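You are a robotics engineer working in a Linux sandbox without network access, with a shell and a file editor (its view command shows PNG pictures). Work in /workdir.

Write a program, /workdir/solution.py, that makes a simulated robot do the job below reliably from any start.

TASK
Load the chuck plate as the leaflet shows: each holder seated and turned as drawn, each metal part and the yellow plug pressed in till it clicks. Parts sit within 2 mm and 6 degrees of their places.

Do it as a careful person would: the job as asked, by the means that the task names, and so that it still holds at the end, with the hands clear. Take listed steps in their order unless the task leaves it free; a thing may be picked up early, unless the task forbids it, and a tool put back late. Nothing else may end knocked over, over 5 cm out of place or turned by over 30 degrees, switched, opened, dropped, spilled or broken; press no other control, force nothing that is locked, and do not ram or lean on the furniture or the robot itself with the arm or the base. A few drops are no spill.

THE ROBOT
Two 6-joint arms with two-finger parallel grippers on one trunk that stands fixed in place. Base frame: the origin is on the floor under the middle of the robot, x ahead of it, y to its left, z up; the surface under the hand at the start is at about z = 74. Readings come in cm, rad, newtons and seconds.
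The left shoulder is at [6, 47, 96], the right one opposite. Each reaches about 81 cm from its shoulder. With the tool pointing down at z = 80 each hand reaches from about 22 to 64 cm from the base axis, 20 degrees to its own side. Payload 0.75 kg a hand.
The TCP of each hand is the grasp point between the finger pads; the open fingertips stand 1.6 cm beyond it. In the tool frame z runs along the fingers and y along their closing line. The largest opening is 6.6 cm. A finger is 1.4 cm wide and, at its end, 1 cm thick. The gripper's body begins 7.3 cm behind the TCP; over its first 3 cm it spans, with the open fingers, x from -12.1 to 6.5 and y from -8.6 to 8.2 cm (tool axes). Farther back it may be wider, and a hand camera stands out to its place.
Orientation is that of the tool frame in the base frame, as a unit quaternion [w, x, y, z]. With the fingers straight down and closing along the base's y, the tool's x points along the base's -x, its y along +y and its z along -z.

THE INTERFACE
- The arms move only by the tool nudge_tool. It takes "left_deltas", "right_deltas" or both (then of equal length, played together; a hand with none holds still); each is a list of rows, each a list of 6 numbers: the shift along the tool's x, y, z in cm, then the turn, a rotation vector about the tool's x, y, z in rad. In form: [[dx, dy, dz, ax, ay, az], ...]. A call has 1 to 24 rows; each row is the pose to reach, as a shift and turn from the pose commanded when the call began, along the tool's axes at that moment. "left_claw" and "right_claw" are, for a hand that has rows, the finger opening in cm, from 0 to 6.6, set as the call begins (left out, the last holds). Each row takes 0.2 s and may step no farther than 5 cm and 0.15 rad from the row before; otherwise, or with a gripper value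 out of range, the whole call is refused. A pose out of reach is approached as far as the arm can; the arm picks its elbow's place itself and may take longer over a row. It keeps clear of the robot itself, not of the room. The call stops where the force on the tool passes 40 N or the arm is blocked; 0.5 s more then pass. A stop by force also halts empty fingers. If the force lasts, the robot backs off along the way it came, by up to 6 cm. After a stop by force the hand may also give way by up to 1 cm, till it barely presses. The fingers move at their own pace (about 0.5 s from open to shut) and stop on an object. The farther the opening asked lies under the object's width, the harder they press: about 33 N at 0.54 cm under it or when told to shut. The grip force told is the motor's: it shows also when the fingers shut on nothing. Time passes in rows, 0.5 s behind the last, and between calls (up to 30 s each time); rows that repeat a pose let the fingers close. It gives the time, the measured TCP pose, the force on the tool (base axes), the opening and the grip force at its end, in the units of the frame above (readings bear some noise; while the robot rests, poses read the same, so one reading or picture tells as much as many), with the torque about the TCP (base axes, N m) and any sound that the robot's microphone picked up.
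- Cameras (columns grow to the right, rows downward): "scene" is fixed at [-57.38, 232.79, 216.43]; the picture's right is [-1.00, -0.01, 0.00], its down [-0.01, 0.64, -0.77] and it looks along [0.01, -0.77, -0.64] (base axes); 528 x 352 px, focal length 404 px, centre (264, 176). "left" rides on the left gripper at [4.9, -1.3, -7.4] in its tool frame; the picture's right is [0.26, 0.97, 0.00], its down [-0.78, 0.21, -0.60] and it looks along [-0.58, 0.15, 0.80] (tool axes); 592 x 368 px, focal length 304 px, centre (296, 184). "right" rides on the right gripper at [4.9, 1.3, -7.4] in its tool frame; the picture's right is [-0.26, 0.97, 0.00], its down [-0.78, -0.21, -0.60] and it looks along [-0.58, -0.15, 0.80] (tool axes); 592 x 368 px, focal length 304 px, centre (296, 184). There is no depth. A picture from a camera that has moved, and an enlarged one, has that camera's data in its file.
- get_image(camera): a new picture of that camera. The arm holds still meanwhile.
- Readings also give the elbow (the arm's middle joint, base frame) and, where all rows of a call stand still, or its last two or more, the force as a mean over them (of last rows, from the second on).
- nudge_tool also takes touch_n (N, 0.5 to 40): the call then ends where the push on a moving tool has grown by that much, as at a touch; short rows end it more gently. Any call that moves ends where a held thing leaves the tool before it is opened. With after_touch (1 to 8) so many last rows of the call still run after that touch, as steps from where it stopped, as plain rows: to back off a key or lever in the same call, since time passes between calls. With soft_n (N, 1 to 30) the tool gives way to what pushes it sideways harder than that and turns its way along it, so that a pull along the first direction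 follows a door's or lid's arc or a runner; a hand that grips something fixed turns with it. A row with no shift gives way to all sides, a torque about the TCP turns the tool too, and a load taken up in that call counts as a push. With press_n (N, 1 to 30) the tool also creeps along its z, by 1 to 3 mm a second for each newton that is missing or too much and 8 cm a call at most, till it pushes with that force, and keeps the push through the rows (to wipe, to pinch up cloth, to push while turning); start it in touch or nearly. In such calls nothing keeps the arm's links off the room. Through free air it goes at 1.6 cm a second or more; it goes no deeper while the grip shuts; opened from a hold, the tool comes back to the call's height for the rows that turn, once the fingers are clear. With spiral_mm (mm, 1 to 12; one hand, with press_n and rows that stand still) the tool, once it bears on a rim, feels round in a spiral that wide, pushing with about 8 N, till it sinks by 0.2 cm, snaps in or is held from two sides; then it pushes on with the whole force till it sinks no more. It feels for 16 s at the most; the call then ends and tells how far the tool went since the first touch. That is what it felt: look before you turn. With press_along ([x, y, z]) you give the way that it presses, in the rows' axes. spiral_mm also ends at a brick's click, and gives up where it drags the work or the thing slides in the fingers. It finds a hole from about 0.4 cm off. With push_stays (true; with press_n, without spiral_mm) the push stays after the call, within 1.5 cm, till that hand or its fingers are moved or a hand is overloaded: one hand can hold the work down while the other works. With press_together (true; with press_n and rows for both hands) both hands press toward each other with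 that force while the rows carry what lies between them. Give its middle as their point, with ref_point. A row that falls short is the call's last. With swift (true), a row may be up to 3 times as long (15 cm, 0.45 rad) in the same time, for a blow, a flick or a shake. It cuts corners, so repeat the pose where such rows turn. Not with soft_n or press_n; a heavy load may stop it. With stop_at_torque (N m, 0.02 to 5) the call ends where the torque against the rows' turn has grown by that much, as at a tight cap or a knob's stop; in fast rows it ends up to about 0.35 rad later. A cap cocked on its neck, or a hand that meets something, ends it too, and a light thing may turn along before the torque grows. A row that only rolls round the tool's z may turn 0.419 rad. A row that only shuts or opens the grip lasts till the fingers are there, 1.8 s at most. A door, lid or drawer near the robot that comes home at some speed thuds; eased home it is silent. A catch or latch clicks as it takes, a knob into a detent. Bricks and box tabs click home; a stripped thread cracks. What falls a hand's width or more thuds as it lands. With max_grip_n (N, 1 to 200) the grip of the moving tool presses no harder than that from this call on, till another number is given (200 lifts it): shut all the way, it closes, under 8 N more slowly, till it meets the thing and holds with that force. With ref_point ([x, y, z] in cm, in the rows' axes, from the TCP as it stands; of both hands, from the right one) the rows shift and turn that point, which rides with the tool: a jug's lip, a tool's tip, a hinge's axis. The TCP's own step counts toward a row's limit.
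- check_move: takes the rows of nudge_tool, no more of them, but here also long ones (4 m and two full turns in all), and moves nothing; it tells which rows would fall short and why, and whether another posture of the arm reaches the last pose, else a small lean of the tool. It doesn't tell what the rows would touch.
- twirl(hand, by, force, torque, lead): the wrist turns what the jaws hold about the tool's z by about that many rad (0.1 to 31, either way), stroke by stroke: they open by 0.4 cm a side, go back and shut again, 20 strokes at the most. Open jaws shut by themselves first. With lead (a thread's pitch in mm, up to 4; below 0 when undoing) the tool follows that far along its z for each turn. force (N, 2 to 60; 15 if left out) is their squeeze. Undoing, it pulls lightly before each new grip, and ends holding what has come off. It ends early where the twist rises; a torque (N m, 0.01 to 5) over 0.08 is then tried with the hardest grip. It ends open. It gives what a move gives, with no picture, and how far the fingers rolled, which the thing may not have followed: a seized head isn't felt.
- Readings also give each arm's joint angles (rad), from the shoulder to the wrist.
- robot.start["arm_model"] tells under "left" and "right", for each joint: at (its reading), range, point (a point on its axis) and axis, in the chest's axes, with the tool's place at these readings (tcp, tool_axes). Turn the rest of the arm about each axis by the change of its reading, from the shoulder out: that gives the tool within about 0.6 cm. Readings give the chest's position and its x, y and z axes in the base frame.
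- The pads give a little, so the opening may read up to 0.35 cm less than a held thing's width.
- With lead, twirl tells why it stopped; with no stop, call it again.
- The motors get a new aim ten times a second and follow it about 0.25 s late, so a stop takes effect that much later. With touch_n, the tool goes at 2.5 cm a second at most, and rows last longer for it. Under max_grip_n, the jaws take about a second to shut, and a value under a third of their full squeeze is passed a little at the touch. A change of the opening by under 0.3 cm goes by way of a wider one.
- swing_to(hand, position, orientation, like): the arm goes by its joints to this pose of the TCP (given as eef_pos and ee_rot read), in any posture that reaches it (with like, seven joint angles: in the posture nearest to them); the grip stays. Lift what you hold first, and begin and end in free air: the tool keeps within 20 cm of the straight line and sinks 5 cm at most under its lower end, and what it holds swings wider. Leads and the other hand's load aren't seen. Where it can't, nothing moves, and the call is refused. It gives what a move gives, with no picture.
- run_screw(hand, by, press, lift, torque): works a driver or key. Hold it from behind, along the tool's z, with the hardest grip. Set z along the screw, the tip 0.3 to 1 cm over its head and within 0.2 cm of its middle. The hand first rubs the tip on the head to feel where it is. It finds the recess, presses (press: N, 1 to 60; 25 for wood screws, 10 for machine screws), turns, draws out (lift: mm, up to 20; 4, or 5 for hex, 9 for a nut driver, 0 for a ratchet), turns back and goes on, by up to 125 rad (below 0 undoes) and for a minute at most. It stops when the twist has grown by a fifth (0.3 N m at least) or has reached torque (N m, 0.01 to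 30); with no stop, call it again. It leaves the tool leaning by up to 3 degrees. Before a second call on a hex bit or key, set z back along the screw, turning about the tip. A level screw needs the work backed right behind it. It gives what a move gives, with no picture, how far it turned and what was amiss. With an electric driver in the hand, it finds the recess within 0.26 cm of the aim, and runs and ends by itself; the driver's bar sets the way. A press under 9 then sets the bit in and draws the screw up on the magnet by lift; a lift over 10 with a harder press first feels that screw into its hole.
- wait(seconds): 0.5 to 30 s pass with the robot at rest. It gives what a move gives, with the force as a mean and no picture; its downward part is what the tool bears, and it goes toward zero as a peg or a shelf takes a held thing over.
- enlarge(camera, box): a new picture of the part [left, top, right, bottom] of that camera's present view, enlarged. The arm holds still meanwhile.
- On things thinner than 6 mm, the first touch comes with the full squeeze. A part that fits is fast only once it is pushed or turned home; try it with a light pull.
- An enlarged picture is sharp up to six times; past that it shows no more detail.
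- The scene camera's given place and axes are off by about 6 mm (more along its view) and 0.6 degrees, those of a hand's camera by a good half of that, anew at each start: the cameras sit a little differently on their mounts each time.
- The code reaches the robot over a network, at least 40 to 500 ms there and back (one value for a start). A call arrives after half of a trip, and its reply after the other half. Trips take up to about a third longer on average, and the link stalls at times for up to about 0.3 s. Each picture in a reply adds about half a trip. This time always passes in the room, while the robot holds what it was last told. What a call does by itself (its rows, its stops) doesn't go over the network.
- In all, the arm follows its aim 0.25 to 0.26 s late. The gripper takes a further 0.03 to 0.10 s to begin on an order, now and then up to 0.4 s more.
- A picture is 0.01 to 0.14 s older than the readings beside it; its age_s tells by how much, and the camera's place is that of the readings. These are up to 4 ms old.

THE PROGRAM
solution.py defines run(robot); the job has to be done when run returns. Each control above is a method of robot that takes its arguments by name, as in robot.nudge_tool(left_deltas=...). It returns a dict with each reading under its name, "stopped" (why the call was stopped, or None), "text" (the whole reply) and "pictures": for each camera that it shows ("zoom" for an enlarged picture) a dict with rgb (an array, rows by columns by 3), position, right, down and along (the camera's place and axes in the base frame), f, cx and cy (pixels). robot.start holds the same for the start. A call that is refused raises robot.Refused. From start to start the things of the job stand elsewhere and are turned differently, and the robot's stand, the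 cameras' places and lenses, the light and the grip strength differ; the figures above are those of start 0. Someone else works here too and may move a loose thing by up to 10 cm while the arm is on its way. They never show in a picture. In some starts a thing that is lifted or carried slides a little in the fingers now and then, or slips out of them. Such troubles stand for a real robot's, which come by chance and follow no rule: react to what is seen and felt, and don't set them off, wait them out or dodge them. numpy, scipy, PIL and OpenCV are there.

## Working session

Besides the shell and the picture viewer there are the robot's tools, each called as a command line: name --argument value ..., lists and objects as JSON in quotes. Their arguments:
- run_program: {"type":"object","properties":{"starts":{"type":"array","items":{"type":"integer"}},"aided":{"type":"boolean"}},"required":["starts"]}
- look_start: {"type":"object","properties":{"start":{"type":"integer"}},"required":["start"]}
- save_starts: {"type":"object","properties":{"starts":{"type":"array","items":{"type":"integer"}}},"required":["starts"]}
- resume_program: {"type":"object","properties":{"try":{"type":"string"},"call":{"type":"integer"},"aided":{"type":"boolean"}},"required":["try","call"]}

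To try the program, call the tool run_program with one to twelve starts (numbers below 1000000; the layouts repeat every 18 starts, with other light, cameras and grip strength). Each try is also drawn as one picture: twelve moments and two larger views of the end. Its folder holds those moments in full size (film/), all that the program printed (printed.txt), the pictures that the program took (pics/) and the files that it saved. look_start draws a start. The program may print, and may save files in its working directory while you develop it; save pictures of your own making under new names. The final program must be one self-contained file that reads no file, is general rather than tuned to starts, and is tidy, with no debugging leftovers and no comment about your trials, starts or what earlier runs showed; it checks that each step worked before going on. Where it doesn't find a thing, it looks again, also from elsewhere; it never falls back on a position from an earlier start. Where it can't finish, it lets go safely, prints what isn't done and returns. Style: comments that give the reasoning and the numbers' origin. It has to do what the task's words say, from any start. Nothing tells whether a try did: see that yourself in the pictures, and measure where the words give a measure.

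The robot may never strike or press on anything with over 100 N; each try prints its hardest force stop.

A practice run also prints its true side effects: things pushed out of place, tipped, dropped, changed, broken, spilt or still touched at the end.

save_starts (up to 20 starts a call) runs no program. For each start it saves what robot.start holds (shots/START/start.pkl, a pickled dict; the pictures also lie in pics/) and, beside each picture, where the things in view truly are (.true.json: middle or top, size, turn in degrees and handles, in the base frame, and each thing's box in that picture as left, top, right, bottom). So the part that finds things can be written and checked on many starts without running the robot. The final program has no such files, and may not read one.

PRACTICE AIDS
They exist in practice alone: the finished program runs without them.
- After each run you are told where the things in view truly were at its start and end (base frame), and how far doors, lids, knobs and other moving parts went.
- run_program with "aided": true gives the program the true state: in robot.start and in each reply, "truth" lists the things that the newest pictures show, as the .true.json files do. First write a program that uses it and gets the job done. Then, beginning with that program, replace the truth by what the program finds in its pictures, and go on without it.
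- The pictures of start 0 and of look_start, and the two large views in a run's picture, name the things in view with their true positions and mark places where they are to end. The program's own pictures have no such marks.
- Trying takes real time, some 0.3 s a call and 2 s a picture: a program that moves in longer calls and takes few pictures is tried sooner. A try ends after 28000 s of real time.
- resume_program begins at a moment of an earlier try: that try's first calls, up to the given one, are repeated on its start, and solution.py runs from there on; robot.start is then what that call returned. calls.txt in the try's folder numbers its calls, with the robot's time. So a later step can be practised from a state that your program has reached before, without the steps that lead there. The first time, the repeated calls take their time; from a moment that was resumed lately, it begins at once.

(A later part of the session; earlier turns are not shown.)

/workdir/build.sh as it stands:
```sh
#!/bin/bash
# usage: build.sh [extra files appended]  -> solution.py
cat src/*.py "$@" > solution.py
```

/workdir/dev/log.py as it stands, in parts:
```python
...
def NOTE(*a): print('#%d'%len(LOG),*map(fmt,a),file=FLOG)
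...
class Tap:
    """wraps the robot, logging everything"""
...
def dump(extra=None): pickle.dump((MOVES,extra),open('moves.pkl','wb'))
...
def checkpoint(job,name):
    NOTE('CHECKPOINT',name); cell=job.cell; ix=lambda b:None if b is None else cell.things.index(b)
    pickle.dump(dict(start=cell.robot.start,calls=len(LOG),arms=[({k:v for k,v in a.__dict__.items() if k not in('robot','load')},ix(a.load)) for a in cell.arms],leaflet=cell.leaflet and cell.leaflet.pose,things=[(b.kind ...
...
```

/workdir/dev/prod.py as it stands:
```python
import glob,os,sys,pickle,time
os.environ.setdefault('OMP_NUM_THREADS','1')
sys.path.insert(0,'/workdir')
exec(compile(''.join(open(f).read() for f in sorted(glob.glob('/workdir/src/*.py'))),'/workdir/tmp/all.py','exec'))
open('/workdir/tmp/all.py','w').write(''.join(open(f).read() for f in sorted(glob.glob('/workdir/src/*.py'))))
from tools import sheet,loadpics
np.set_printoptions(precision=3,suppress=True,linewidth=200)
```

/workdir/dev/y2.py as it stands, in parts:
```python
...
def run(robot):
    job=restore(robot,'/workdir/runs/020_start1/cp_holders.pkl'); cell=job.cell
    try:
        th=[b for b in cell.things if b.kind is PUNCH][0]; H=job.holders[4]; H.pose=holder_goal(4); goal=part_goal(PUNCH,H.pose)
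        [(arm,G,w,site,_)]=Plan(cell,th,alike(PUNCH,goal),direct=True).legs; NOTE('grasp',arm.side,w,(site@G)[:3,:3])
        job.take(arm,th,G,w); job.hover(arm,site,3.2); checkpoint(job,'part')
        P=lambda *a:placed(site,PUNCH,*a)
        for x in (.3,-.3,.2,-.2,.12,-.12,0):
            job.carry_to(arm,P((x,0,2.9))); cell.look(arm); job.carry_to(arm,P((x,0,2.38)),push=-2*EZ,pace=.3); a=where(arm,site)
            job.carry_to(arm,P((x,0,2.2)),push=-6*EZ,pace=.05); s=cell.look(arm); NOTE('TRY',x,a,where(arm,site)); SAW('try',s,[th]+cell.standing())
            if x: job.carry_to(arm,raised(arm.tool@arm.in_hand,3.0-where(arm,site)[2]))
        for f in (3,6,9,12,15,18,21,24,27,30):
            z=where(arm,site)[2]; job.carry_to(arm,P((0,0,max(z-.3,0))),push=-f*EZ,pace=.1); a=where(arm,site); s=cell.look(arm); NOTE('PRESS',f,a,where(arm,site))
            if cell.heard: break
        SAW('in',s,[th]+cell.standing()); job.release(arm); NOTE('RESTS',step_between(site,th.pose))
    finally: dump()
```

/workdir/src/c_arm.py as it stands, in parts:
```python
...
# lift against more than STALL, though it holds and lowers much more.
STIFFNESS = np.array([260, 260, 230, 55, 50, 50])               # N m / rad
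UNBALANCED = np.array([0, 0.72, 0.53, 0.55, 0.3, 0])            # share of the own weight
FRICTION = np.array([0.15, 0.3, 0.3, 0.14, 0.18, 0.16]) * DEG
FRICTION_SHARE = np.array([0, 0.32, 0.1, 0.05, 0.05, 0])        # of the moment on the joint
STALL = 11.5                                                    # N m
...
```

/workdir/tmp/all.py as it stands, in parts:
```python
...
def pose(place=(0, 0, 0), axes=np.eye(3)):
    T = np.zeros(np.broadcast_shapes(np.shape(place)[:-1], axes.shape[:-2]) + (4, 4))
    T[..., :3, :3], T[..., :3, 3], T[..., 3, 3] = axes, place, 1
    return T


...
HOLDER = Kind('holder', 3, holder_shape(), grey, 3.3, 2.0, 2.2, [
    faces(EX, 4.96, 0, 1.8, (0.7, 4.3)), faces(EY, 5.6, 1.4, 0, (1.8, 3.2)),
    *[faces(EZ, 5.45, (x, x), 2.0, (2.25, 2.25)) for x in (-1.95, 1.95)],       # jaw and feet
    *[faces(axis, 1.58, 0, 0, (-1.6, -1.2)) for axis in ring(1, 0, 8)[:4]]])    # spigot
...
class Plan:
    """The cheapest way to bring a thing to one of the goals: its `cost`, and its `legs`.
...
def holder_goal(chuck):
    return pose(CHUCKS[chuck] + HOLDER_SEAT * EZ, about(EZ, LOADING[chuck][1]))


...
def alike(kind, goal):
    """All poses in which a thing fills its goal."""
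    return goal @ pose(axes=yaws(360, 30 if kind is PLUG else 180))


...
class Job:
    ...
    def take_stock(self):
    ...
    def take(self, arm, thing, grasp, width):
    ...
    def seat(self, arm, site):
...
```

View /workdir/start0/pics/000_scene.png

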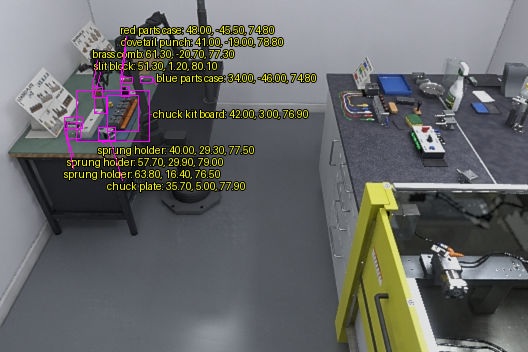

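```bash
cd /workdir; cat dev/o4.py; python dev/o4.py 2>&1 | tail -70
```

```text
exec(open('dev/prod.py').read())
def chain(M):
    out={}
    for side in ('left','right'):
        true=None; rec=[]
        for m in M:
            if m['side']!=side: continue
            true=m['cmd'] if true is None else true@inverse(prev)@m['cmd']
            tr=trail(m['wanted'][-1],m['force'],m['ways']); s=step_between(m['cmd'],links(m['q']+tr)[6]); prev=m['cmd']
            if m['stop']: break
            if m['push'] is None: g=m['doubt']/(m['doubt']+1); prev=stepped(m['cmd'],g*s)
            rec.append((m,true,tr))
        out[side]=rec
    return out
M=pickle.load(open('runs/020_start1/moves.pkl','rb'))[0]+pickle.load(open('runs/023_start1/moves.pkl','rb'))[0]
from scipy.optimize import least_squares
for side,rec in chain(M).items():
    fr=[r for r in rec if r[0]['push'] is None and r[0]['load'] is None]
    C=np.array([r[1] for r in fr]); Q=np.array([r[0]['q']+r[2] for r in fr])
    x=least_squares(lambda x:(joints_for(pose(x[:3],turn(x[3:]))@C)-Q).ravel(),np.zeros(6)).x; E=pose(x[:3],turn(x[3:])); print(side,x, 'rms',((joints_for(E@C)-Q)/DEG).std(0))
    for m,T,tr in rec:
        if m['load'] and m['push'] is None: print(m['n'],m['load'][-5:],'q',m['q'][[1,2,4]].round(2),'ways',m['ways'].round(0),'lag',((joints_for(E@T)-m['q'])/DEG).round(1)[1:5],'model',(tr/DEG).round(1)[1:5],'odo',((joints_for(E@T)-joints_for(m['cmd']))/DEG).round(1)[1:5])
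left [ 0.091  0.042 -0.152  0.004 -0.008 -0.001] rms [0.098 0.195 0.32  0.208 0.238 0.288]
48 older q [0.72 1.1  1.11] ways [-0. -1. -1. -1.  1.  1.] lag [-2.6 -1.7  0.   0.3] model [-2.7 -1.1 -0.  -0. ] odo [-0.1  0.1 -0.  -0.2]
50 older q [0.6  1.1  1.23] ways [ 0. -1. -0. -0.  1.  0.] lag [-3.1 -0.7  0.1  0. ] model [-2.6 -0.8  0.1 -0. ] odo [-0.  -0.   0.  -0.1]
51 older q [0.44 1.48 1.1 ] ways [-1. -1.  1.  1. -1. -1.] lag [-2.8  0.4  0.6 -0.6] model [-2.3 -0.3  0.4 -0.3] odo [-0.  -0.2  0.1  0.1]
53 older q [0.45 1.52 1.04] ways [ 1.  1.  1. -1. -1. -1.] lag [-0.8  0.2  0.2 -0.8] model [-0.5 -0.3  0.1 -0.3] odo [-0.2  0.1  0.1 -0. ]
68 older q [1.03 0.61 1.37] ways [ 1. -0. -1. -1.  1. -1.] lag [-1.6 -1.3 -0.4  0.3] model [-1.9 -1.1 -0.4  0.1] odo [ 0.  -0.  -0.   0.1]
69 older q [1.04 0.51 1.47] ways [ 1.  1. -1. -0.  1. -1.] lag [-1.2 -0.6 -0.5 -0.1] model [-0.8 -1.1 -0.3  0.1] odo [ 0.1 -0.1 -0.   0.2]
71 older q [1.06 0.43 1.5 ] ways [ 0. -0. -1.  1. -0. -1.] lag [-3.   2.7  0.4 -1.7] model [-1.9 -1.1  0.2 -0.1] odo [-0.   0.1 -0.1  0.1]
72 older q [1.06 0.48 1.59] ways [-1. -1.  1.  1.  1. -0.] lag [-4.   1.9  0.2 -1. ] model [-2.9 -0.3  0.2  0.2] odo [-0.2  1.  -0.  -0.3]
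73 older q [0.68 0.87 1.56] ways [ 1. -1.  1. -0. -1.  0.] lag [-2.8 -0.2 -0.1  0.3] model [-2.6 -0.3  0.1 -0.2] odo [-0.1  0.5 -0.  -0.1]
74 older q [0.06 1.47 1.59] ways [-1. -1.  1. -1.  1.  1.] lag [-2.1  0.3 -0.  -0.3] model [-1.8 -0.3 -0.   0.1] odo [ 0.1 -0.1 -0.   0.4]
75 older q [0.05 1.48 1.67] ways [-1. -1.  1.  1.  1.  1.] lag [-1.8 -0.2  0.3  0.3] model [-1.8 -0.3  0.3  0.2] odo [-0.1  0.2 -0.   0.1]
76 older q [0.05 1.48 1.76] ways [-1.  1. -1.  1.  1.  1.] lag [-0.6 -0.5  0.4  0.1] model [-0.5 -0.9  0.4  0.3] odo [-0.1  0.1 -0.1  0.1]
77 older q [0.05 1.48 1.86] ways [-1. -1.  1.  1.  1.  1.] lag [-1.7  0.1  0.4  0. ] model [-1.7 -0.2  0.5  0.4] odo [-0.1  0.2 -0.1 -0. ]
78 older q [0.45 1.49 1.44] ways [ 0.  1.  1. -1. -1. -1.] lag [-0.4 -0.3  0.3  0.2] model [-0.5 -0.2  0.2  0.1] odo [ 0.   0.2 -0.1 -0.1]
80 older q [0.48 1.51 1.41] ways [-1.  1.  1.  1. -1. -1.] lag [-0.4 -0.1  0.5 -0.1] model [-0.5 -0.2  0.5  0.1] odo [ 0.   0.1 -0.  -0. ]
96 older q [0.96 0.81 0.88] ways [-1.  0. -1. -1.  1.  1.] lag [-1.9 -0.5  0.2 -0.4] model [-1.9 -1.2  0.  -0.3] odo [-0.   0.5  0.2 -0.2]
97 older q [0.97 0.7  1.01] ways [-1.  1. -1. -1.  1.  1.] lag [-1.5 -0.   0.4 -0.5] model [-0.8 -1.2  0.  -0.2] odo [-0.   0.7  0.2 -0.2]
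99 older q [0.96 0.54 1.01] ways [ 0.  0. -1. -0. -0.  0.] lag [-1.8 -0.1  0.1 -0.9] model [-1.9 -1.3  0.1 -0.6] odo [-0.3  1.   0.2 -0.3]
100 older q [0.97 0.57 1.  ] ways [ 1.  1.  1. -1.  0.  1.] lag [-1.1 -0.5 -0.4 -0.4] model [-0.9 -0.4 -0.1 -0.5] odo [-0.2  1.1  0.1 -0.3]
101 older q [0.96 0.55 1.56] ways [-1. -1. -1. -1.  1.  1.] lag [-2.8 -0.4 -0.   0.5] model [-2.8 -0.9 -0.   0.1] odo [-0.2  0.7 -0.  -0.1]
102 older q [0.62 1.   1.59] ways [-0. -1.  1.  1.  1. -1.] lag [-3.   0.6  0.  -0.2] model [-2.5 -0.3  0.2  0.2] odo [0.1 0.1 0.  0.3]
103 older q [0.61 1.01 1.08] ways [-1. -1.  1. -1. -1.  1.] lag [-2.7 -0.6 -0.7 -0.5] model [-2.3 -0.6 -0.4 -0.7] odo [-0.1  0.3 -0.2  0.1]
104 older q [0.75 1.   0.93] ways [-0.  1. -1. -1. -1.  1.] lag [-0.6 -0.6 -0.4 -0.8] model [-0.8 -1.2 -0.4 -0.6] odo [-0.3  0.4 -0.2  0. ]
106 older q [0.78 1.05 0.87] ways [ 1.  1.  1. -1. -1.  1.] lag [-0.9  0.  -0.3 -0.4] model [-0.8 -0.4 -0.4 -0.6] odo [-0.2  0.5 -0.2 -0. ]
right [ 0.066 -0.014  0.034  0.003 -0.004  0.   ] rms [0.108 0.176 0.342 0.157 0.197 0.209]
123 punch q [0.93 0.72 1.44] ways [ 1. -0. -1. -1.  1. -1.] lag [-1.9 -0.3 -0.3 -0.3] model [-2.2 -1.3 -0.4  0.1] odo [ 0.1 -0.   0.   0.1]
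125 punch q [0.93 0.39 1.45] ways [ 0. -0. -1.  0.  0.  0.] lag [-2.   0.6 -0.2 -1.2] model [-2.6 -1.4 -0.2 -0.5] odo [ 0.1  0.4  0.1 -0.1]
126 punch q [0.96 0.41 1.44] ways [ 1.  1.  1.  1. -1. -1.] lag [-2.5  0.5  1.2 -0.8] model [-1.  -0.5  1.1 -0.7] odo [ 0.3  0.9  0.1 -0.2]
```

```bash
cd /workdir; grep -v "reg \|refit " runs/020_start1/trace.txt | sed -n 45,120p | cut -c1-190
```

```text
#33 route left 0.00 1 burden [0.22 0.22]
#33 route right 0.00 1 burden [0.69 0.53]
#34    mv r 14 t110 q [0.27 1.71 0.67] off [-0.00 0.10 -0.10|-22.9 11.5 -5.7] F [14. -0. -1.] b0.53 w 6.61 
#35 route left 0.00 1 burden [0.22 0.22]
#35 route right 0.00 1 burden [0.53 0.75]
#36    mv r 13 t115 q [0.5  1.35 0.72] off [-0.00 0.20 -0.50|5.7 17.2 -17.2] F [-14.  -0.  -1.] b0.65 w 6.61 
#37    mv r 13 t118 q [0.72 1.01 0.75] off [-0.10 -0.60 1.10|-22.9 -22.9 40.1] F [-16.  -1.  -0.] b0.74 w 6.61 
#38 found [('plug', array([ -1.9, -36.5,   1.2])), ('brass comb', array([ 16.6, -26.6,   3.3])), ('dovetail punch', array([ 11.3, -10.7,   3.8])), ('holder', array([24.9, 23.7,  3.9])), ('ho
#38 CHECKPOINT survey
#38 PICK 2 left
#38 route right 0.00 1 burden [0.74 0.22]
#39    mv r 18 t152 q [0.38 1.28 1.02] off [0.10 -0.10 0.00|-5.7 -5.7 0.0] F [16. -0.  0.] b0.60 w 6.61 
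#40    mv r 18 t157 q [0.03 1.55 1.3 ] off [0.10 0.10 -0.10|11.5 5.7 -11.5] F [12.  0.  2.] b0.43 w 6.61 
#41    mv r 18 t161 q [-0.35  1.85  1.59] off [-0.10 -0.10 0.30|0.0 0.0 -11.5] F [8. 1. 3.] b0.22 w 6.61 
#41 route left 0.00 1 burden [0.22 0.69]
#42    mv l 17 t165 q [0.68 1.16 1.1 ] off [-0.10 0.20 -0.40|11.5 34.4 -11.5] F [-15.  -0.   0.] b0.69 w 6.61 
#43 tool err [0.07 0.00 -5.93|-0.0 0.5 0.6]
#44    mv l 8 t167 q [0.74 1.17 1.02] off [-0.00 0.10 -0.10|-0.0 11.5 -5.7] F [-3. -0.  3.] b0.71 w 6.61 
#45 tool err [0.06 -0.01 -2.46|0.0 0.1 -0.2]
#46    mv l 6 t169 q [0.79 1.16 0.98] off [0.00 -0.10 0.10|-11.5 -11.5 22.9] F [-12.  -0.   3.] b0.72 w 6.61 
#46 tool err [-0.04 -0.05 -0.04|0.2 -0.2 0.3]
#47    mv l 1 t171 q [0.8  1.16 0.98] off [0.00 0.10 -0.10|5.7 -11.5 -11.5] F [-8.  1.  3.] b0.72 w 4.97 [0. 0. 0.]
#48    mv l 13 t174 q [0.72 1.1  1.11] off [-0.00 -0.20 0.70|-0.0 -28.6 11.5] F [  2.  -0. -12.] b0.87 w 4.97 
#49 in hand 4.97 [0.12 -0.08 -0.03|0.1 0.6 -0.2]
#49 route left 0.00 2 burden [0.87 0.72]
#50    mv l 5 t176 q [0.6  1.1  1.23] off [-0.00 0.40 -0.10|0.0 -5.7 11.5] F [ 9. -1. -9.] b0.84 w 4.97 
#51    mv l 18 t180 q [0.44 1.48 1.1 ] off [0.10 0.50 -0.90|-0.0 17.2 22.9] F [19.  0. -5.] b0.73 w 4.97 
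#53    mv l 6 t182 q [0.45 1.52 1.04] off [-0.00 0.10 -0.50|0.0 22.9 -22.9] F [2. 0. 2.] b0.73 w 4.97 
#54 hover err [0.02 -0.05 0.17|-0.1 0.0 0.5]
#55    mv l 18 t186 q [0.53 1.59 0.9 ] off [0.00 -0.20 0.10|-0.0 0.0 -5.7] F [-1.  1.  3.] b0.74 w 4.97 [-0. -0. -2.]
#56    mv l 2 t188 q [0.53 1.59 0.89] off [-0.10 -0.10 0.30|17.2 -17.2 -22.9] F [ 6. -0.  6.] b0.74 w 4.97 [-0. -0. -8.]
#56 seated [0.02 0.02 -0.03|-0.1 -0.3 0.1]
#57    mv l 2 t189 q [0.53 1.59 0.89] off [-0.00 -0.00 0.00|0.0 0.0 -0.0] F [ 9. -0. -3.] b0.60 w 4.97 [0. 0. 0.]
#58    mv l 1 t190 q [0.53 1.59 0.89] off [-0.00 -0.00 0.00|0.0 0.0 -0.0] F [ 3. -1. -3.] b0.60 w 6.58 [0. 0. 0.]
#59    mv l 13 t193 q [0.42 1.56 1.04] off [0.20 -0.10 0.10|-17.2 5.7 28.6] F [ 2.  1. -7.] b0.58 w 6.58 
#60 RESTS [0.03 0.03 -0.06|0.1 -0.4 0.5]
#60 PICK 1 left
#60 route right 0.00 1 burden [0.22 0.22]
#60 route left 0.00 2 burden [0.57 0.76]
#61    mv l 20 t199 q [0.78 0.81 1.42] off [-0.10 -0.70 1.30|0.0 -45.8 17.2] F [-21.  -1.  -3.] b0.73 w 6.58 
#62    mv l 4 t200 q [0.9 0.8 1.3] off [-0.00 -0.40 0.70|0.0 -28.6 -5.7] F [-20.  -0.  -0.] b0.76 w 6.58 
#63 tool err [-0.03 0.33 -5.83|0.9 -0.3 0.1]
#64    mv l 10 t203 q [0.97 0.76 1.27] off [0.10 -0.60 0.90|-0.0 -28.6 5.7] F [-21.   0.   1.] b0.77 w 6.58 
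#65 tool err [-0.13 0.02 -2.77|0.4 0.7 -0.4]
#66    mv l 9 t206 q [1.04 0.7  1.26] off [-0.00 0.20 -0.90|0.0 5.7 -22.9] F [4. 1. 2.] b0.79 w 6.58 
#66 tool err [0.23 -0.28 -0.27|0.6 0.2 -0.2]
#67    mv l 1 t207 q [1.03 0.72 1.25] off [-0.10 -0.10 -0.30|0.0 -11.5 5.7] F [13.  0.  0.] b0.79 w 4.98 [0. 0. 0.]
#68    mv l 15 t210 q [1.03 0.61 1.37] off [0.00 -0.30 0.20|-5.7 -5.7 11.5] F [-14.   0.  -7.] b0.96 w 4.98 
#69    mv l 15 t214 q [1.04 0.51 1.47] off [-0.00 0.50 -0.70|11.5 17.2 0.0] F [-27.  -0.  -5.] b0.97 w 4.98 
#70 in hand 4.98 [-0.28 -0.12 0.22|2.0 -0.8 0.8]
#70 route left 0.00 6 burden [0.96 0.69]
#71    mv l 7 t217 q [1.06 0.43 1.5 ] off [0.10 1.10 -3.70|-11.5 97.4 0.0] F [ 9.  0. -2.] b0.97 w 4.98 
#72    mv l 3 t218 q [1.06 0.48 1.59] off [-0.10 0.80 -1.10|0.0 45.8 -0.0] F [20. -1. -7.] b0.96 w 4.98 
#73    mv l 13 t222 q [0.68 0.87 1.56] off [0.10 0.10 0.40|5.7 -40.1 -5.7] F [28. -0. -1.] b0.85 w 4.98 
#74    mv l 13 t225 q [0.06 1.47 1.59] off [-0.10 0.40 -0.70|-5.7 45.8 11.5] F [14. -1.  2.] b0.54 w 4.98 
#75    mv l 17 t229 q [0.05 1.48 1.67] off [0.20 -0.10 0.10|-0.0 5.7 0.0] F [13.  1. -2.] b0.52 w 4.98 
#76    mv l 17 t233 q [0.05 1.48 1.76] off [0.10 0.10 -0.30|0.0 17.2 22.9] F [-5. -0. -7.] b0.51 w 4.98 
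#77    mv l 17 t237 q [0.05 1.48 1.86] off [-0.00 -0.10 -0.10|5.7 22.9 5.7] F [10. -0. -2.] b0.50 w 4.98 
#78    mv l 12 t240 q [0.45 1.49 1.44] off [-0.10 -0.10 0.30|-11.5 -17.2 -22.9] F [1. 0. 1.] b0.69 w 4.98 
#80    mv l 5 t242 q [0.48 1.51 1.41] off [-0.00 -0.00 -0.00|-0.0 11.5 0.0] F [-1.  0.  1.] b0.70 w 4.98 
#81 hover err [-0.01 0.04 0.06|0.1 0.3 0.1]
#82    mv l 18 t246 q [0.56 1.56 1.28] off [-0.20 0.00 -0.20|-0.0 11.5 5.7] F [-0. -2.  4.] b0.71 w 4.98 [-0. -0. -2.]
#83    mv l 2 t247 q [0.56 1.57 1.27] off [-0.10 -0.10 -0.00|-11.5 -0.0 -0.0] F [ 8. -2.  6.] b0.71 w 4.98 [-0. -0. -8.]
#83 seated [-0.11 -0.11 0.02|-0.2 0.1 0.0]
#84    mv l 2 t248 q [0.56 1.57 1.27] off [0.10 -0.00 -0.00|-5.7 -0.0 0.0] F [-0.  1. -2.] b0.59 w 4.98 [0. 0. 0.]
#85    mv l 1 t250 q [0.56 1.57 1.27] off [-0.00 0.00 -0.00|0.0 0.0 0.0] F [ 0. -1. -2.] b0.59 w 6.58 [0. 0. 0.]
#86    mv l 13 t253 q [0.51 1.43 1.45] off [0.00 -0.30 0.20|0.0 -11.5 22.9] F [ 1. -0. -7.] b0.60 w 6.58 
#87 RESTS [0.01 -0.08 0.05|-0.0 -0.1 0.4]
#87 PICK 4 left
#87 route right 0.00 1 burden [0.22 0.22]
#87 route left 0.00 3 burden [0.59 0.73]
#88    mv l 4 t255 q [0.39 1.42 1.57] off [-0.10 -0.00 -0.20|-0.0 -0.0 -0.0] F [ 9. -0. -3.] b0.56 w 6.58 
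#89    mv l 17 t259 q [0.64 1.14 0.81] off [0.00 0.10 -0.20|0.0 -0.0 -11.5] F [-14.  -0.  -0.] b0.70 w 6.58 
#90    mv l 4 t260 q [0.76 1.14 0.69] off [-0.20 0.10 -0.20|11.5 5.7 -22.9] F [3. 1. 5.] b0.73 w 6.58 
#91 tool err [-0.04 -0.08 -6.00|0.0 0.1 -0.2]
#92    mv l 10 t263 q [0.87 1.04 0.68] off [0.10 0.10 -0.20|-11.5 11.5 -0.0] F [-18.  -0.   1.] b0.76 w 6.58 
```

```bash
cd /workdir; (python dev/p1.py 0 2 4 5 6 7 8 9 10 11 12 14 15 16 17 > tmp/p1_all.txt 2>&1 &) ; 
cat > dev/y1.py <<'EOF'
def run(robot):
    job=Job(Tap(robot)); cell=job.cell
    try:
        job.take_stock(); NOTE('found',[(b.kind.name,b.pose[:3,3].round(1)) for b in cell.things]); checkpoint(job,'survey'); H=[b for b in cell.things if b.kind is HOLDER]; C=[1,2,4]
        while H:
            PL={(h,c):Plan(cell,h,alike(HOLDER,holder_goal(c)),direct=True) for h in H for c in C}
            perm=min((list(zip(H,p)) for p in itertools.permutations(C)),key=lambda ps:sum(min(PL[x].cost,14) for x in ps))
            h,c=min(perm,key=lambda x:PL[x].cost); H.remove(h); C.remove(c); [(arm,G,w,site,_)]=PL[h,c].legs
            NOTE('PICK',c,arm.side); job.take(arm,h,G,w); job.seat(arm,site); job.holders[c]=h
        checkpoint(job,'holders')
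    finally: dump()
EOF
sed -i 's/^STIFFNESS = np.array(\[260, 260, 230, 55, 50, 50\]) /STIFFNESS = np.array([260, 260, 230, 50, 42, 50]) /; s/^FRICTION_SHARE = np.array(\[0, 0.32,/FRICTION_SHARE = np.array([0, 0.36,/' src/c_arm.py; grep -n "^STIFFNESS\|^FRICTION" src/c_arm.py; ./build.sh dev/log.py dev/y1.py
```

```text
68:STIFFNESS = np.array([260, 260, 230, 50, 42, 50])               # N m / rad
70:FRICTION = np.array([0.15, 0.3, 0.3, 0.14, 0.18, 0.16]) * DEG
71:FRICTION_SHARE = np.array([0, 0.36, 0.1, 0.05, 0.05, 0])        # of the moment on the joint
```

run_program --starts '[13,3]'

```text
start 13: the program ran to its end; ended at 361 s after 108 calls; force stops 2, the hardest at 40 N; side effects: none; picture: runs/024_start13/film.png
truly, at the start (base frame, cm): sprung holder middle [49.5, 20.8, 79.0], turned -47.0 degrees; sprung holder middle [44.6, 2.0, 78.9], turned -180.0 degrees; sprung holder middle [59.4, -9.8, 79.0], turned 73.0 degrees; slit block middle [53.5, -25.7, 80.1], turned -157.0 degrees; brass comb middle [38.0, -31.6, 78.3], turned -103.0 degrees; dovetail punch middle [28.0, -40.5, 78.8], turned -149.0 degrees; blanking plug middle [52.9, -41.3, 77.0], turned 10.0 degrees; chuck plate middle [35.7, -10.0, 77.9], turned -90.0 degrees; chuck kit board middle [42.0, -12.0, 76.9], turned -90.0 degrees
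truly, at the end (base frame, cm): sprung holder middle [36.5, 3.5, 80.8], turned 0.0 degrees; sprung holder middle [36.5, -5.5, 80.8], turned -90.0 degrees; sprung holder middle [36.5, -23.5, 80.8], turned 0.0 degrees; slit block middle [53.5, -25.7, 80.1], turned -157.0 degrees; brass comb middle [38.0, -31.6, 78.3], turned -103.0 degrees; dovetail punch middle [28.0, -40.5, 78.8], turned -149.0 degrees; blanking plug middle [52.9, -41.3, 77.0], turned 10.0 degrees; chuck plate middle [35.7, -10.0, 77.9], turned -90.0 degrees; chuck kit board middle [42.0, -12.0, 76.9], turned -90.0 degrees; blue parts case middle [34.0, -61.0, 74.8], turned -8.0 degrees; red parts case middle [48.0, -60.5, 74.8], turned 7.0 degrees; brown mailer left inner wall middle [38.1, -72.6, 74.1], turned to 0.0 degrees (shut 90.0, open 0.0); chuck plate leaflet middle [74.9, -23.2, 87.3], turned -91.0 degrees
truly, parts that move: brown mailer left inner wall turns from 90 (shut) to 0 (open) degrees: 0 at the start, 0 to 0 on the way, 0 at the end; brown mailer left wall top turns from 90 (shut) to 0 (open) degrees: 0 at the start, 0 to 0 on the way, 0 at the end; brown mailer left outer wall turns from 90 (shut) to 0 (open) degrees: -0 at the start, -0 to -0 on the way, -0 at the end; brown mailer left back ear turns from 90 (shut) to 0 (open) degrees: 0 at the start, 0 to 0 on the way, 0 at the end

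start 3: the program ran to its end; ended at 290 s after 108 calls; force stops 0; side effects: none; picture: runs/024_start3/film.png
truly, at the start (base frame, cm): sprung holder middle [58.5, 22.4, 79.0], turned 178.0 degrees; sprung holder middle [47.4, 6.2, 80.3], turned 166.0 degrees; sprung holder middle [58.9, -13.6, 79.0], turned -51.0 degrees; slit block middle [48.5, -17.4, 80.1], turned -171.0 degrees; brass comb middle [28.9, -35.9, 78.3], turned 105.0 degrees; dovetail punch middle [59.2, -30.2, 77.8], turned 6.0 degrees; blanking plug middle [45.0, -28.6, 77.0], turned 18.0 degrees; chuck plate middle [35.7, -5.0, 77.9], turned -90.0 degrees; chuck kit board middle [42.0, -7.0, 76.9], turned -90.0 degrees; red parts case middle [48.0, -55.5, 74.8], turned 7.0 degrees; blue parts case middle [34.0, -56.0, 74.8], turned -8.0 degrees; brown mailer left inner wall middle [38.1, -67.6, 74.1], turned to 0.0 degrees (shut 90.0, open 0.0); brown mailer left wall top middle [38.1, -70.8, 74.1], turned to 0.0 degrees (shut 90.0, open 0.0); brown mailer left outer wall middle [38.1, -74.0, 74.1], turned to -0.0 degrees (shut 90.0, open 0.0); brown mailer left back ear middle [46.1, -75.0, 74.1], turned to 0.0 degrees (shut 90.0, open 0.0); chuck plate leaflet middle [76.4, 0.4, 87.3], turned -84.0 degrees
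truly, at the end (base frame, cm): sprung holder middle [36.5, -0.5, 80.8], turned -90.0 degrees; sprung holder middle [36.5, 8.5, 80.8], turned 180.0 degrees; sprung holder middle [36.5, -18.5, 80.8], turned 0.0 degrees; slit block middle [48.5, -17.4, 80.1], turned -171.0 degrees; brass comb middle [28.9, -35.9, 78.3], turned 105.0 degrees; blanking plug middle [45.0, -28.6, 77.0], turned 18.0 degrees; chuck plate middle [35.7, -5.0, 77.9], turned -90.0 degrees; chuck kit board middle [42.0, -7.0, 76.9], turned -90.0 degrees; blue parts case middle [34.0, -56.0, 74.8], turned -8.0 degrees; red parts case middle [48.0, -55.5, 74.8], turned 7.0 degrees; chuck plate leaflet middle [76.4, 0.4, 87.3], turned -84.0 degrees
truly, parts that move: brown mailer left inner wall turns from 90 (shut) to 0 (open) degrees: 0 at the start, 0 to 0 on the way, 0 at the end; brown mailer left wall top turns from 90 (shut) to 0 (open) degrees: 0 at the start, 0 to 0 on the way, 0 at the end; brown mailer left outer wall turns from 90 (shut) to 0 (open) degrees: -0 at the start, -0 to -0 on the way, -0 at the end; brown mailer left back ear turns from 90 (shut) to 0 (open) degrees: 0 at the start, 0 to 0 on the way, 0 at the end; brown mailer left front ear turns from 90 (shut) to 0 (open) degrees: -0 at the start, -0 to -0 on the way, -0 at the end; brown mailer left lid wing turns from 90 (shut) to 0 (open) degrees: 0 at the start, 0 to 0 on the way, 0 at the end
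```

```bash
cd /workdir; grep -v "reg \|refit " runs/024_start13/trace.txt | sed -n '/CHECKPOINT survey/,$p' | cut -c1-170; grep CHECK runs/024_start3/trace.txt; cat tmp/p1_all.txt
```

```text
#33 CHECKPOINT survey
#33 PICK 1 left
#33 route right 0.00 1 burden [0.72 0.22]
#34    mv r 15 t139 q [0.15 1.38 1.17] off [0.02 -0.12 -0.04|-0.0 0.4 -0.2] F [14.  1.  3.] b0.50 w 6.59 
#35    mv r 15 t143 q [-0.35  1.85  1.59] off [0.07 0.03 0.10|-0.1 0.1 -0.1] F [8. 0. 3.] b0.22 w 6.59 
#35 route left 0.00 1 burden [0.22 0.66]
#36    mv l 16 t147 q [0.14 1.54 1.46] off [0.14 -0.03 0.06|-0.1 0.1 -0.2] F [-11.   0.  -4.] b0.46 w 6.60 
#37    mv l 16 t152 q [0.62 1.25 1.29] off [-0.03 -0.14 0.00|0.0 -0.1 -0.1] F [-15.   0.   0.] b0.66 w 6.60 
#38 tool err [-0.26 -0.04 -6.16|-0.8 0.7 0.3]
#39    mv l 9 t155 q [0.68 1.27 1.23] off [0.00 0.03 -0.03|0.1 0.0 -0.3] F [3. 0. 4.] b0.67 w 6.60 
#40 tool err [0.04 -0.08 -2.34|-0.2 0.0 0.1]
#41    mv l 6 t158 q [0.71 1.29 1.18] off [-0.02 0.05 0.05|0.1 -0.2 -0.1] F [ 1. -0.  4.] b0.67 w 6.60 
#41 tool err [0.02 -0.06 -0.04|-0.0 0.2 0.1]
#42    mv l 1 t160 q [0.71 1.29 1.18] off [-0.04 0.01 0.02|0.0 -0.0 0.1] F [-13.   0.   0.] b0.67 w 4.99 [0. 0. 0.]
#43    mv l 13 t164 q [0.64 1.21 1.34] off [0.07 -0.02 0.12|0.1 0.1 0.2] F [  2.  -0. -10.] b0.81 w 4.99 
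#44 in hand 4.99 [-0.00 0.03 -0.05|0.0 -0.0 0.1]
#44 route left 0.00 3 burden [0.81 0.84]
#45    mv l 5 t167 q [0.52 1.21 1.45] off [0.04 -0.01 -0.07|-0.1 -0.1 0.2] F [13. -0. -6.] b0.77 w 4.99 
#46    mv l 14 t171 q [0.56 1.04 1.56] off [-0.02 0.03 -0.13|0.2 0.2 -0.3] F [-4.  0. -2.] b0.79 w 4.99 
#47    mv l 5 t173 q [0.68 1.05 1.44] off [-0.09 0.09 -0.08|0.3 0.2 0.2] F [-5.  0. -1.] b0.84 w 4.99 
#49    mv l 5 t176 q [0.7  1.08 1.4 ] off [0.00 0.04 0.06|0.2 -0.2 -0.1] F [ 0. -0.  1.] b0.84 w 4.99 
#50 hover err [0.00 0.04 0.01|0.1 -0.2 -0.2]
#51    mv l 18 t182 q [0.75 1.15 1.26] off [-0.03 0.04 0.00|-0.1 0.2 -0.2] F [-5.  1.  3.] b0.85 w 4.99 [-0. -0. -2.]
#52    mv l 2 t184 q [0.75 1.15 1.26] off [0.00 -0.02 -0.02|-0.1 0.1 -0.2] F [-13.   1.   5.] b0.85 w 4.99 [-0. -0. -8.]
#52 seated [-0.00 -0.02 -0.02|-0.1 0.1 -0.2]
#53    mv l 2 t185 q [0.75 1.15 1.26] off [-0.00 -0.00 0.00|-0.0 0.0 0.0] F [ 8. -1. -1.] b0.70 w 4.99 [0. 0. 0.]
#54    mv l 1 t188 q [0.75 1.15 1.26] off [-0.00 0.01 0.00|-0.0 0.0 0.0] F [ 8. -0. -0.] b0.70 w 6.60 [0. 0. 0.]
#55    mv l 13 t192 q [0.69 1.07 1.41] off [-0.02 0.01 -0.02|-0.2 -0.1 0.1] F [ 3.  0. -6.] b0.69 w 6.60 
#56 RESTS [0.01 -0.00 0.03|-0.2 0.3 -0.1]
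#56 PICK 4 right
#56 route left 0.00 1 burden [0.69 0.22]
#57    mv l 12 t197 q [0.22 1.43 1.51] off [-0.03 -0.07 0.06|0.0 -0.1 0.1] F [14. -0.  0.] b0.50 w 6.60 
#58    mv l 12 t200 q [-0.35  1.86  1.62] off [0.05 0.03 0.01|-0.0 -0.1 -0.3] F [ 9. -1.  4.] b0.22 w 6.60 
#58 route right 0.00 1 burden [0.22 0.75]
#59    mv r 21 t206 q [0.82 1.   0.98] off [0.16 0.05 0.14|0.1 -0.1 0.0] F [-15.  -0.   1.] b0.75 w 6.59 
#60 tool err [-0.35 -0.19 -6.12|0.2 0.1 0.1]
#61    mv r 9 t211 q [0.91 0.94 0.95] off [0.14 0.00 0.18|-0.2 -0.3 0.2] F [-16.  -1.   2.] b0.77 w 6.59 
#62 tool err [-0.16 -0.13 -2.62|0.1 0.6 -0.3]
#63    mv r 7 t215 q [0.97 0.9  0.92] off [0.00 0.02 0.12|0.1 -0.0 -0.2] F [-17.   1.   3.] b0.78 w 6.59 
#63 tool err [-0.08 0.00 -0.10|0.1 -0.1 0.2]
#64    mv r 1 t217 q [0.97 0.9  0.92] off [0.01 0.03 0.12|0.0 -0.2 0.0] F [-16.   0.   3.] b0.78 w 5.58 [0. 0. 0.]
#65    mv r 12 t220 q [0.97 0.8  1.05] off [-0.07 0.06 -0.15|0.3 0.1 -0.2] F [ 3. -0. -7.] b0.97 w 5.58 
#66    mv r 12 t224 q [0.97 0.7  1.16] off [0.05 0.05 -0.07|0.2 -0.2 -0.3] F [-20.   0.  -4.] b0.97 w 5.58 
#67 in hand 5.58 [0.06 -0.00 0.07|-0.0 0.0 -0.2]
#67 route right -0.69 2 burden [0.97 0.48]
#68   TEXT stopped in row 4 (right hand): the force on the tool passed its limit at 40 N (the readings are from after the stop); the commanded pose is now the measured on
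#68    mv r 5 t234 q [0.97 0.7  1.19] off [1.04 0.22 -7.37|-1.4 2.4 -2.1] F [ 7. -0. -1.] b0.97 w 5.58 
#68 STOPPED the right arm was stopped: stopped in row 4 (right hand): the force on the tool passed its limit at 40 N (the readings are from after the stop); the commanded
#68 route right -0.58 2 burden [0.97 0.48]
#69   TEXT stopped in row 5 (right hand): the force on the tool passed its limit at 40 N (the readings are from after the stop); the commanded pose is now the measured on
#69    mv r 9 t243 q [0.97 0.7  1.22] off [1.16 0.29 -7.09|-1.1 1.9 -2.2] F [-8. -1. -2.] b0.97 w 5.58 
#69 STOPPED the right arm was stopped: stopped in row 5 (right hand): the force on the tool passed its limit at 40 N (the readings are from after the stop); the commanded
#69 route right -0.48 2 burden [0.97 0.48]
#70    mv r 16 t256 q [0.85 0.7  1.34] off [0.15 0.10 0.11|0.3 -0.5 -0.1] F [22.  1. -5.] b0.93 w 5.58 
#71    mv r 19 t261 q [0.75 0.88 1.26] off [0.02 0.00 0.06|0.3 -0.4 -0.1] F [28. -1. -3.] b0.90 w 5.58 
#72    mv r 19 t266 q [0.65 1.07 1.18] off [-0.04 -0.03 -0.07|-0.0 0.1 0.0] F [24.  0. -4.] b0.86 w 5.58 
#73    mv r 19 t271 q [0.5  1.32 1.06] off [0.03 -0.07 0.08|0.1 -0.3 0.1] F [20.  0. -5.] b0.79 w 5.58 
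#74    mv r 19 t276 q [0.34 1.6  0.94] off [0.01 0.02 0.17|0.1 0.1 -0.3] F [17. -1. -7.] b0.70 w 5.58 
#75    mv r 19 t280 q [0.17 1.89 0.81] off [-0.01 0.01 0.07|-0.0 0.2 0.2] F [14. -1. -7.] b0.59 w 5.58 
#76    mv r 19 t285 q [0.01 2.19 0.68] off [-0.01 0.06 0.11|-0.2 0.0 0.3] F [11. -2. -6.] b0.47 w 5.58 
#78    mv r 6 t288 q [0.05 2.22 0.61] off [-0.08 -0.04 -0.00|-0.2 0.2 -0.0] F [1. 1. 2.] b0.48 w 5.58 
#79 hover err [-0.07 -0.05 0.05|-0.2 0.2 -0.2]
#80    mv r 18 t294 q [0.18 2.28 0.48] off [-0.02 -0.07 0.06|0.0 -0.3 -0.1] F [0. 3. 6.] b0.51 w 5.58 [-0. -0. -2.]
#81    mv r 2 t296 q [0.19 2.28 0.48] off [-0.03 -0.05 0.04|-0.1 -0.3 0.0] F [-6.  1.  6.] b0.51 w 5.58 [-0. -0. -8.]
#81 seated [-0.01 -0.05 0.05|-0.1 -0.3 0.0]
#82    mv r 2 t297 q [0.19 2.28 0.48] off [-0.02 0.00 0.00|0.0 -0.1 0.0] F [ 7. -0. -3.] b0.40 w 5.58 [0. 0. 0.]
#83    mv r 1 t299 q [0.19 2.28 0.48] off [0.08 -0.02 0.03|-0.1 -0.4 0.1] F [ 1.  1. -0.] b0.40 w 6.60 [0. 0. 0.]
#84    mv r 13 t303 q [-0.    2.3   0.64] off [-0.07 -0.07 -0.04|-0.2 -0.2 -0.1] F [ 9. -1. -5.] b0.34 w 6.60 
#85 RESTS [0.00 -0.04 -0.01|-0.2 -0.2 0.3]
#85 PICK 2 left
#85 route right 0.00 1 burden [0.34 0.22]
#86    mv r 15 t308 q [-0.36  1.86  1.59] off [-0.17 0.04 0.17|0.0 -0.2 -0.0] F [ 2.  1. -5.] b0.22 w 6.60 
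#86 route left 0.00 1 burden [0.22 0.72]
#87    mv l 12 t312 q [0.27 1.39 1.41] off [-0.09 -0.09 -0.22|0.1 0.2 -0.2] F [-11.   1.  -2.] b0.53 w 6.60 
#88    mv l 12 t315 q [0.77 1.02 1.24] off [-0.21 -0.03 -0.12|-0.1 0.1 -0.1] F [-8. -1.  3.] b0.72 w 6.60 
#89 tool err [0.14 -0.02 -5.77|-0.4 -0.1 0.0]
#90    mv l 8 t319 q [0.82 1.04 1.17] off [-0.23 0.19 -0.28|0.2 0.5 -0.0] F [-5. -1.  4.] b0.73 w 6.60 
#91 tool err [0.31 0.19 -2.22|-0.7 0.5 -0.5]
#92    mv l 6 t322 q [0.87 1.03 1.13] off [-0.01 0.01 -0.01|0.0 0.1 -0.2] F [-16.  -0.   3.] b0.74 w 6.60 
#92 tool err [0.00 0.00 -0.01|-0.0 0.1 0.2]
#93    mv l 1 t324 q [0.87 1.03 1.13] off [0.02 0.02 -0.03|0.0 0.1 -0.2] F [13. -1. -4.] b0.74 w 5.58 [0. 0. 0.]
#94    mv l 13 t328 q [0.8  0.96 1.26] off [-0.05 -0.01 -0.23|0.0 -0.0 0.2] F [  5.  -0. -12.] b0.90 w 5.58 
#95 in hand 5.58 [-0.03 -0.03 0.05|-0.3 -0.7 -0.5]
#95 route left 0.00 3 burden [0.9  0.85]
#96    mv l 5 t332 q [0.68 0.96 1.38] off [0.05 -0.01 -0.21|0.1 -0.1 0.1] F [11. -0. -8.] b0.86 w 5.58 
#97    mv l 15 t336 q [0.5  1.17 1.17] off [-0.04 -0.02 -0.05|-0.0 0.1 -0.1] F [23.  1. -3.] b0.81 w 5.58 
#98    mv l 15 t340 q [0.34 1.37 0.98] off [0.02 -0.03 -0.00|-0.1 0.1 -0.3] F [19.  0. -2.] b0.75 w 5.58 
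#99    mv l 9 t343 q [0.59 1.38 0.72] off [-0.20 0.01 -0.17|0.1 -0.0 -0.2] F [-5.  0. -0.] b0.84 w 5.58 
#101    mv l 5 t346 q [0.62 1.39 0.69] off [0.14 -0.01 0.15|-0.2 -0.2 0.2] F [2. 0. 2.] b0.85 w 5.58 
#102 hover err [0.07 -0.03 -0.04|0.6 0.1 0.1]
#103    mv l 17 t352 q [0.7  1.44 0.6 ] off [-0.05 -0.01 0.12|-0.1 0.1 -0.2] F [2. 0. 2.] b0.86 w 5.58 [-0. -0. -2.]
#104    mv l 2 t353 q [0.7  1.44 0.59] off [-0.03 -0.00 -0.00|-0.0 -0.2 0.0] F [-1.  0.  6.] b0.86 w 5.58 [-0. -0. -8.]
#104 seated [-0.02 -0.00 -0.00|-0.0 -0.2 0.0]
#105    mv l 2 t355 q [0.7  1.44 0.59] off [0.00 -0.00 0.01|0.2 -0.1 -0.2] F [ 4. -0. -4.] b0.68 w 5.58 [0. 0. 0.]
#106    mv l 1 t357 q [0.7  1.44 0.6 ] off [-0.03 0.05 -0.03|0.1 0.2 -0.2] F [13. -0. -5.] b0.68 w 6.58 [0. 0. 0.]
#107    mv l 13 t360 q [0.53 1.58 0.65] off [0.06 0.02 0.11|-0.1 -0.2 0.0] F [14. -1. -6.] b0.63 w 6.58 
#108 RESTS [-0.03 0.03 0.02|-0.1 -0.1 -0.2]
#108 CHECKPOINT holders
#35 CHECKPOINT survey
#108 CHECKPOINT holders
0 t39 lder 4.2 [l5.0 0>0 b0.88>0.65] lder inf [] lder 22.5 [l5.6 10>10 b0.54>0.60@6,22,2L; l5.6 40>50 b0.54>0.68@16,22,5; l5.0 30>30 b0.73>0.93] comb 16.8 [r2.5 20>20 b1.07>0.89@9,-29,3; r4.9 40>40 b0.76>1.06] unch 4.1 [r4.9 0>0 b0.81>0.88] lock 29.3 [r4.9 50>40 b0.97>0.77@12,-26,1L; r4.9 20>70 b0.84>0.95@18,-5,5; l2.5 30>30 b1.01>0.56] plug 8.3 [r2.2 1>0 b0.80>0.76]
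2 t18 lder 5.0 [r5.6 10>10 b0.89>0.69] lder 6.0 [r5.6 30>30 b0.90>0.88] lder 8.7 [l5.0 40>40 b1.00>0.62] comb 32.0 [r4.9 20>20 b1.11>0.87@12,-23,1L; r4.9 30>60 b0.99>0.96] unch 4.1 [r4.9 1>0 b0.82>0.81] lock 17.6 [r2.5 50>40 b0.46>0.88@15,-26,2L; r2.5 50>40 b0.77>0.98] plug 10.7 [r2.2 20>20 b0.52>0.64]
4 t18 lder 4.4 [l5.0 10>10 b0.87>0.57] lder 4.4 [l5.0 10>10 b0.91>0.61] lder 4.8 [l5.0 20>20 b0.91>0.81] comb 20.5 [r2.5 10>10 b1.06>0.76@-6,-26,3; l2.5 30>30 b1.07>0.65] unch 17.4 [l2.5 40>40 b1.15>0.87] lock 18.5 [r2.5 50>40 b0.73>0.95@15,-17,2L; l2.5 50>40 b0.97>0.47] plug 11.4 [r2.2 20>20 b0.71>0.81]
5 t81 lder 4.1 [l5.0 0>0 b0.74>0.78] lder 7.1 [l5.6 20>20 b0.97>0.84] lder 18.2 [r5.0 MK[0.  1.7 4.2] e1.05 w0.91 26>46 b0.93>0.52@1,-14,6; r5.0 0>0 b0.65>0.65] comb 24.5 [r4.9 MK[-0.4  0.   0.1] e1.04 w0.83 34>34 b1.10>0.56@-6,-23,3; r4.9 20>20 b0.58>0.96] unch 4.1 [r4.9 0>0 b0.81>0.73] lock 10.8 [r4.9 40>50 b0.46>0.95] plug 7.5 [r2.2 1>0 b0.79>0.64]
6 t16 lder 4.9 [l5.0 20>20 b0.91>0.63] lder 5.0 [l5.0 20>20 b0.92>0.71] lder 51.7 [l1.6 MK[ 0.   0.  -1.6] e0.72 w0.69 34>34 b1.02>0.70@-3,25,2L; l5.6 30>60 b0.46>0.74@16,22,5; l5.0 20>20 b0.79>0.93] comb 18.4 [r2.5 0>0 b0.71>0.82@-6,-23,3; l4.9 30>30 b1.14>0.79] unch 6.2 [r4.9 30>30 b0.92>0.94] lock 15.3 [r2.5 10>10 b0.90>0.67@-6,-23,5; l4.9 40>40 b0.96>0.53] plug 11.1 [r2.2 20>20 b0.73>0.79]
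7 t24 lder 4.1 [l5.0 0>0 b0.76>0.77] lder 7.0 [l5.6 20>20 b0.97>0.83] lder 32.4 [l5.5 MK[2.  2.  2.2] e0.85 w0.70 32>32 b1.00>0.66@3,25,3L; l5.0 30>60 b0.82>0.75@16,22,5; l5.0 40>40 b0.76>1.04] comb 5.8 [r4.9 9>10 b0.75>1.00] unch 16.6 [r4.9 1>0 b1.08>0.74] lock 6.3 [r2.5 30>30 b0.90>0.94] plug 6.6 [r2.2 0>0 b0.35>0.65]
8 t19 lder 4.3 [l5.0 1>0 b0.87>0.78] lder 5.4 [r5.0 30>30 b0.91>0.61] lder 13.8 [r5.6 50>50 b1.01>0.78] comb 7.7 [r4.9 10>10 b1.01>1.00] unch 4.2 [r4.9 1>0 b0.82>0.75] lock 6.1 [r2.5 30>30 b0.66>0.94] plug 10.9 [r2.2 10>10 b0.80>0.67]
9 t6 lder 4.1 [l5.0 0>0 b0.80>0.70] lder 4.8 [l5.0 20>20 b0.91>0.78] lder 9.2 [l5.0 40>40 b0.98>0.96] comb 8.6 [r4.9 29>60 b0.77>0.96] unch 4.2 [r4.9 1>0 b0.90>0.81] lock 12.0 [r2.5 50>40 b1.01>0.97] plug 8.1 [r2.2 0>0 b0.47>0.70]
10 t58 lder 5.0 [l5.0 10>10 b0.92>0.89] lder 6.3 [r5.6 20>20 b0.94>0.60] lder 11.6 [l5.6 24>20 b0.94>0.98] comb 49.5 [r4.9 MK[-0.7  0.  -1.1] e1.15 w0.54 42>41 b1.11>1.03@15,-14,1L; r4.9 20>70 b1.01>0.87] unch 4.3 [r4.9 1>0 b0.48>0.74] lock 5.4 [r2.5 20>20 b0.82>0.93] plug 9.1 [r2.2 1>0 b0.47>0.63]
11 t53 lder 4.2 [l5.0 0>0 b0.86>0.78] lder 6.9 [r5.0 30>30 b0.97>0.59] lder 21.4 [r5.0 MK[0.  1.2 1. ] e1.04 w1.14 5>5 b0.90>0.81@18,-26,3L; r5.0 60>30 b0.80>0.69@1,-4,6; r5.0 0>0 b0.77>0.90] comb 19.8 [r4.9 20>20 b1.05>0.96@18,-26,1L; r4.9 40>50 b0.94>0.89] unch 4.1 [r4.9 0>0 b0.74>0.73] lock 6.5 [r2.5 40>40 b0.69>0.90] plug 6.9 [r2.2 0>0 b0.76>0.64]
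12 t9 lder 4.2 [l5.0 0>0 b0.74>0.79] lder 7.2 [l5.6 20>20 b0.97>0.85] lder 11.1 [l5.0 20>20 b0.82>0.99@1,-4,6; r5.0 0>0 b0.77>0.65] comb inf [] unch 5.1 [r4.9 1>0 b0.93>0.73] lock 5.6 [r2.5 29>30 b0.71>0.92] plug 10.7 [r2.2 18>20 b0.43>0.58]
```

```bash
cd /workdir; sed -i "s#runs/020_start1/cp_holders.pkl#runs/024_start13/cp_holders.pkl#" dev/y2.py; ./build.sh dev/log.py dev/y2.py
```

```text
(no output)
```

resume_program --try "024_start13" --call 108

```text
start 13: the program crashed; ended at 368 s after 8 calls; force stops 4, the hardest at 41 N; side effects: none; picture: runs/025_start13/film.png
truly, at the start (base frame, cm): sprung holder middle [49.5, 20.8, 79.0], turned -47.0 degrees; sprung holder middle [44.6, 2.0, 78.9], turned -180.0 degrees; sprung holder middle [59.4, -9.8, 79.0], turned 73.0 degrees; slit block middle [53.5, -25.7, 80.1], turned -157.0 degrees; brass comb middle [38.0, -31.6, 78.3], turned -103.0 degrees; dovetail punch middle [28.0, -40.5, 78.8], turned -149.0 degrees; blanking plug middle [52.9, -41.3, 77.0], turned 10.0 degrees; chuck plate middle [35.7, -10.0, 77.9], turned -90.0 degrees; chuck kit board middle [42.0, -12.0, 76.9], turned -90.0 degrees
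truly, at the end (base frame, cm): sprung holder middle [36.5, 3.5, 80.8], turned 0.0 degrees; sprung holder middle [36.5, -5.5, 80.8], turned -90.0 degrees; sprung holder middle [47.5, -16.9, 77.5], turned -85.0 degrees; slit block middle [53.5, -25.7, 80.1], turned -157.0 degrees; brass comb middle [38.0, -31.6, 78.3], turned -103.0 degrees; dovetail punch middle [28.0, -40.5, 78.8], turned -149.0 degrees; blanking plug middle [52.9, -41.3, 77.0], turned 10.0 degrees; chuck plate middle [35.7, -10.0, 77.9], turned -90.0 degrees; chuck kit board middle [42.0, -12.0, 76.9], turned -90.0 degrees
truly, parts that move: brown mailer left inner wall turns from 90 (shut) to 0 (open) degrees: 0 at the start, 0 to 0 on the way, 0 at the end; brown mailer left wall top turns from 90 (shut) to 0 (open) degrees: 0 at the start, 0 to 0 on the way, 0 at the end; brown mailer left outer wall turns from 90 (shut) to 0 (open) degrees: -0 at the start, -0 to -0 on the way, -0 at the end; brown mailer left back ear turns from 90 (shut) to 0 (open) degrees: 0 at the start, 0 to 0 on the way, 0 at the end; brown mailer left lid wing turns from 90 (shut) to 0 (open) degrees: 0 at the start, 0 to 0 on the way, 0 at the end; brown mailer back wall turns from 90 (shut) to 0 (open) degrees: -0 at the start, -0 to -0 on the way, -0 at the end
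Traceback (most recent call last):
  File "solution.py", line 1847, in run
    job.take(arm,th,G,w); job.hover(arm,site,3.2); checkpoint(job,'part')
    ~~~~~~~~^^^^^^^^^^^^
  File "solution.py", line 1759, in take
    raise Stuck(f'the grip on the {thing.kind.name} failed')
<run_path>.Stuck: the grip on the dovetail punch failed
```

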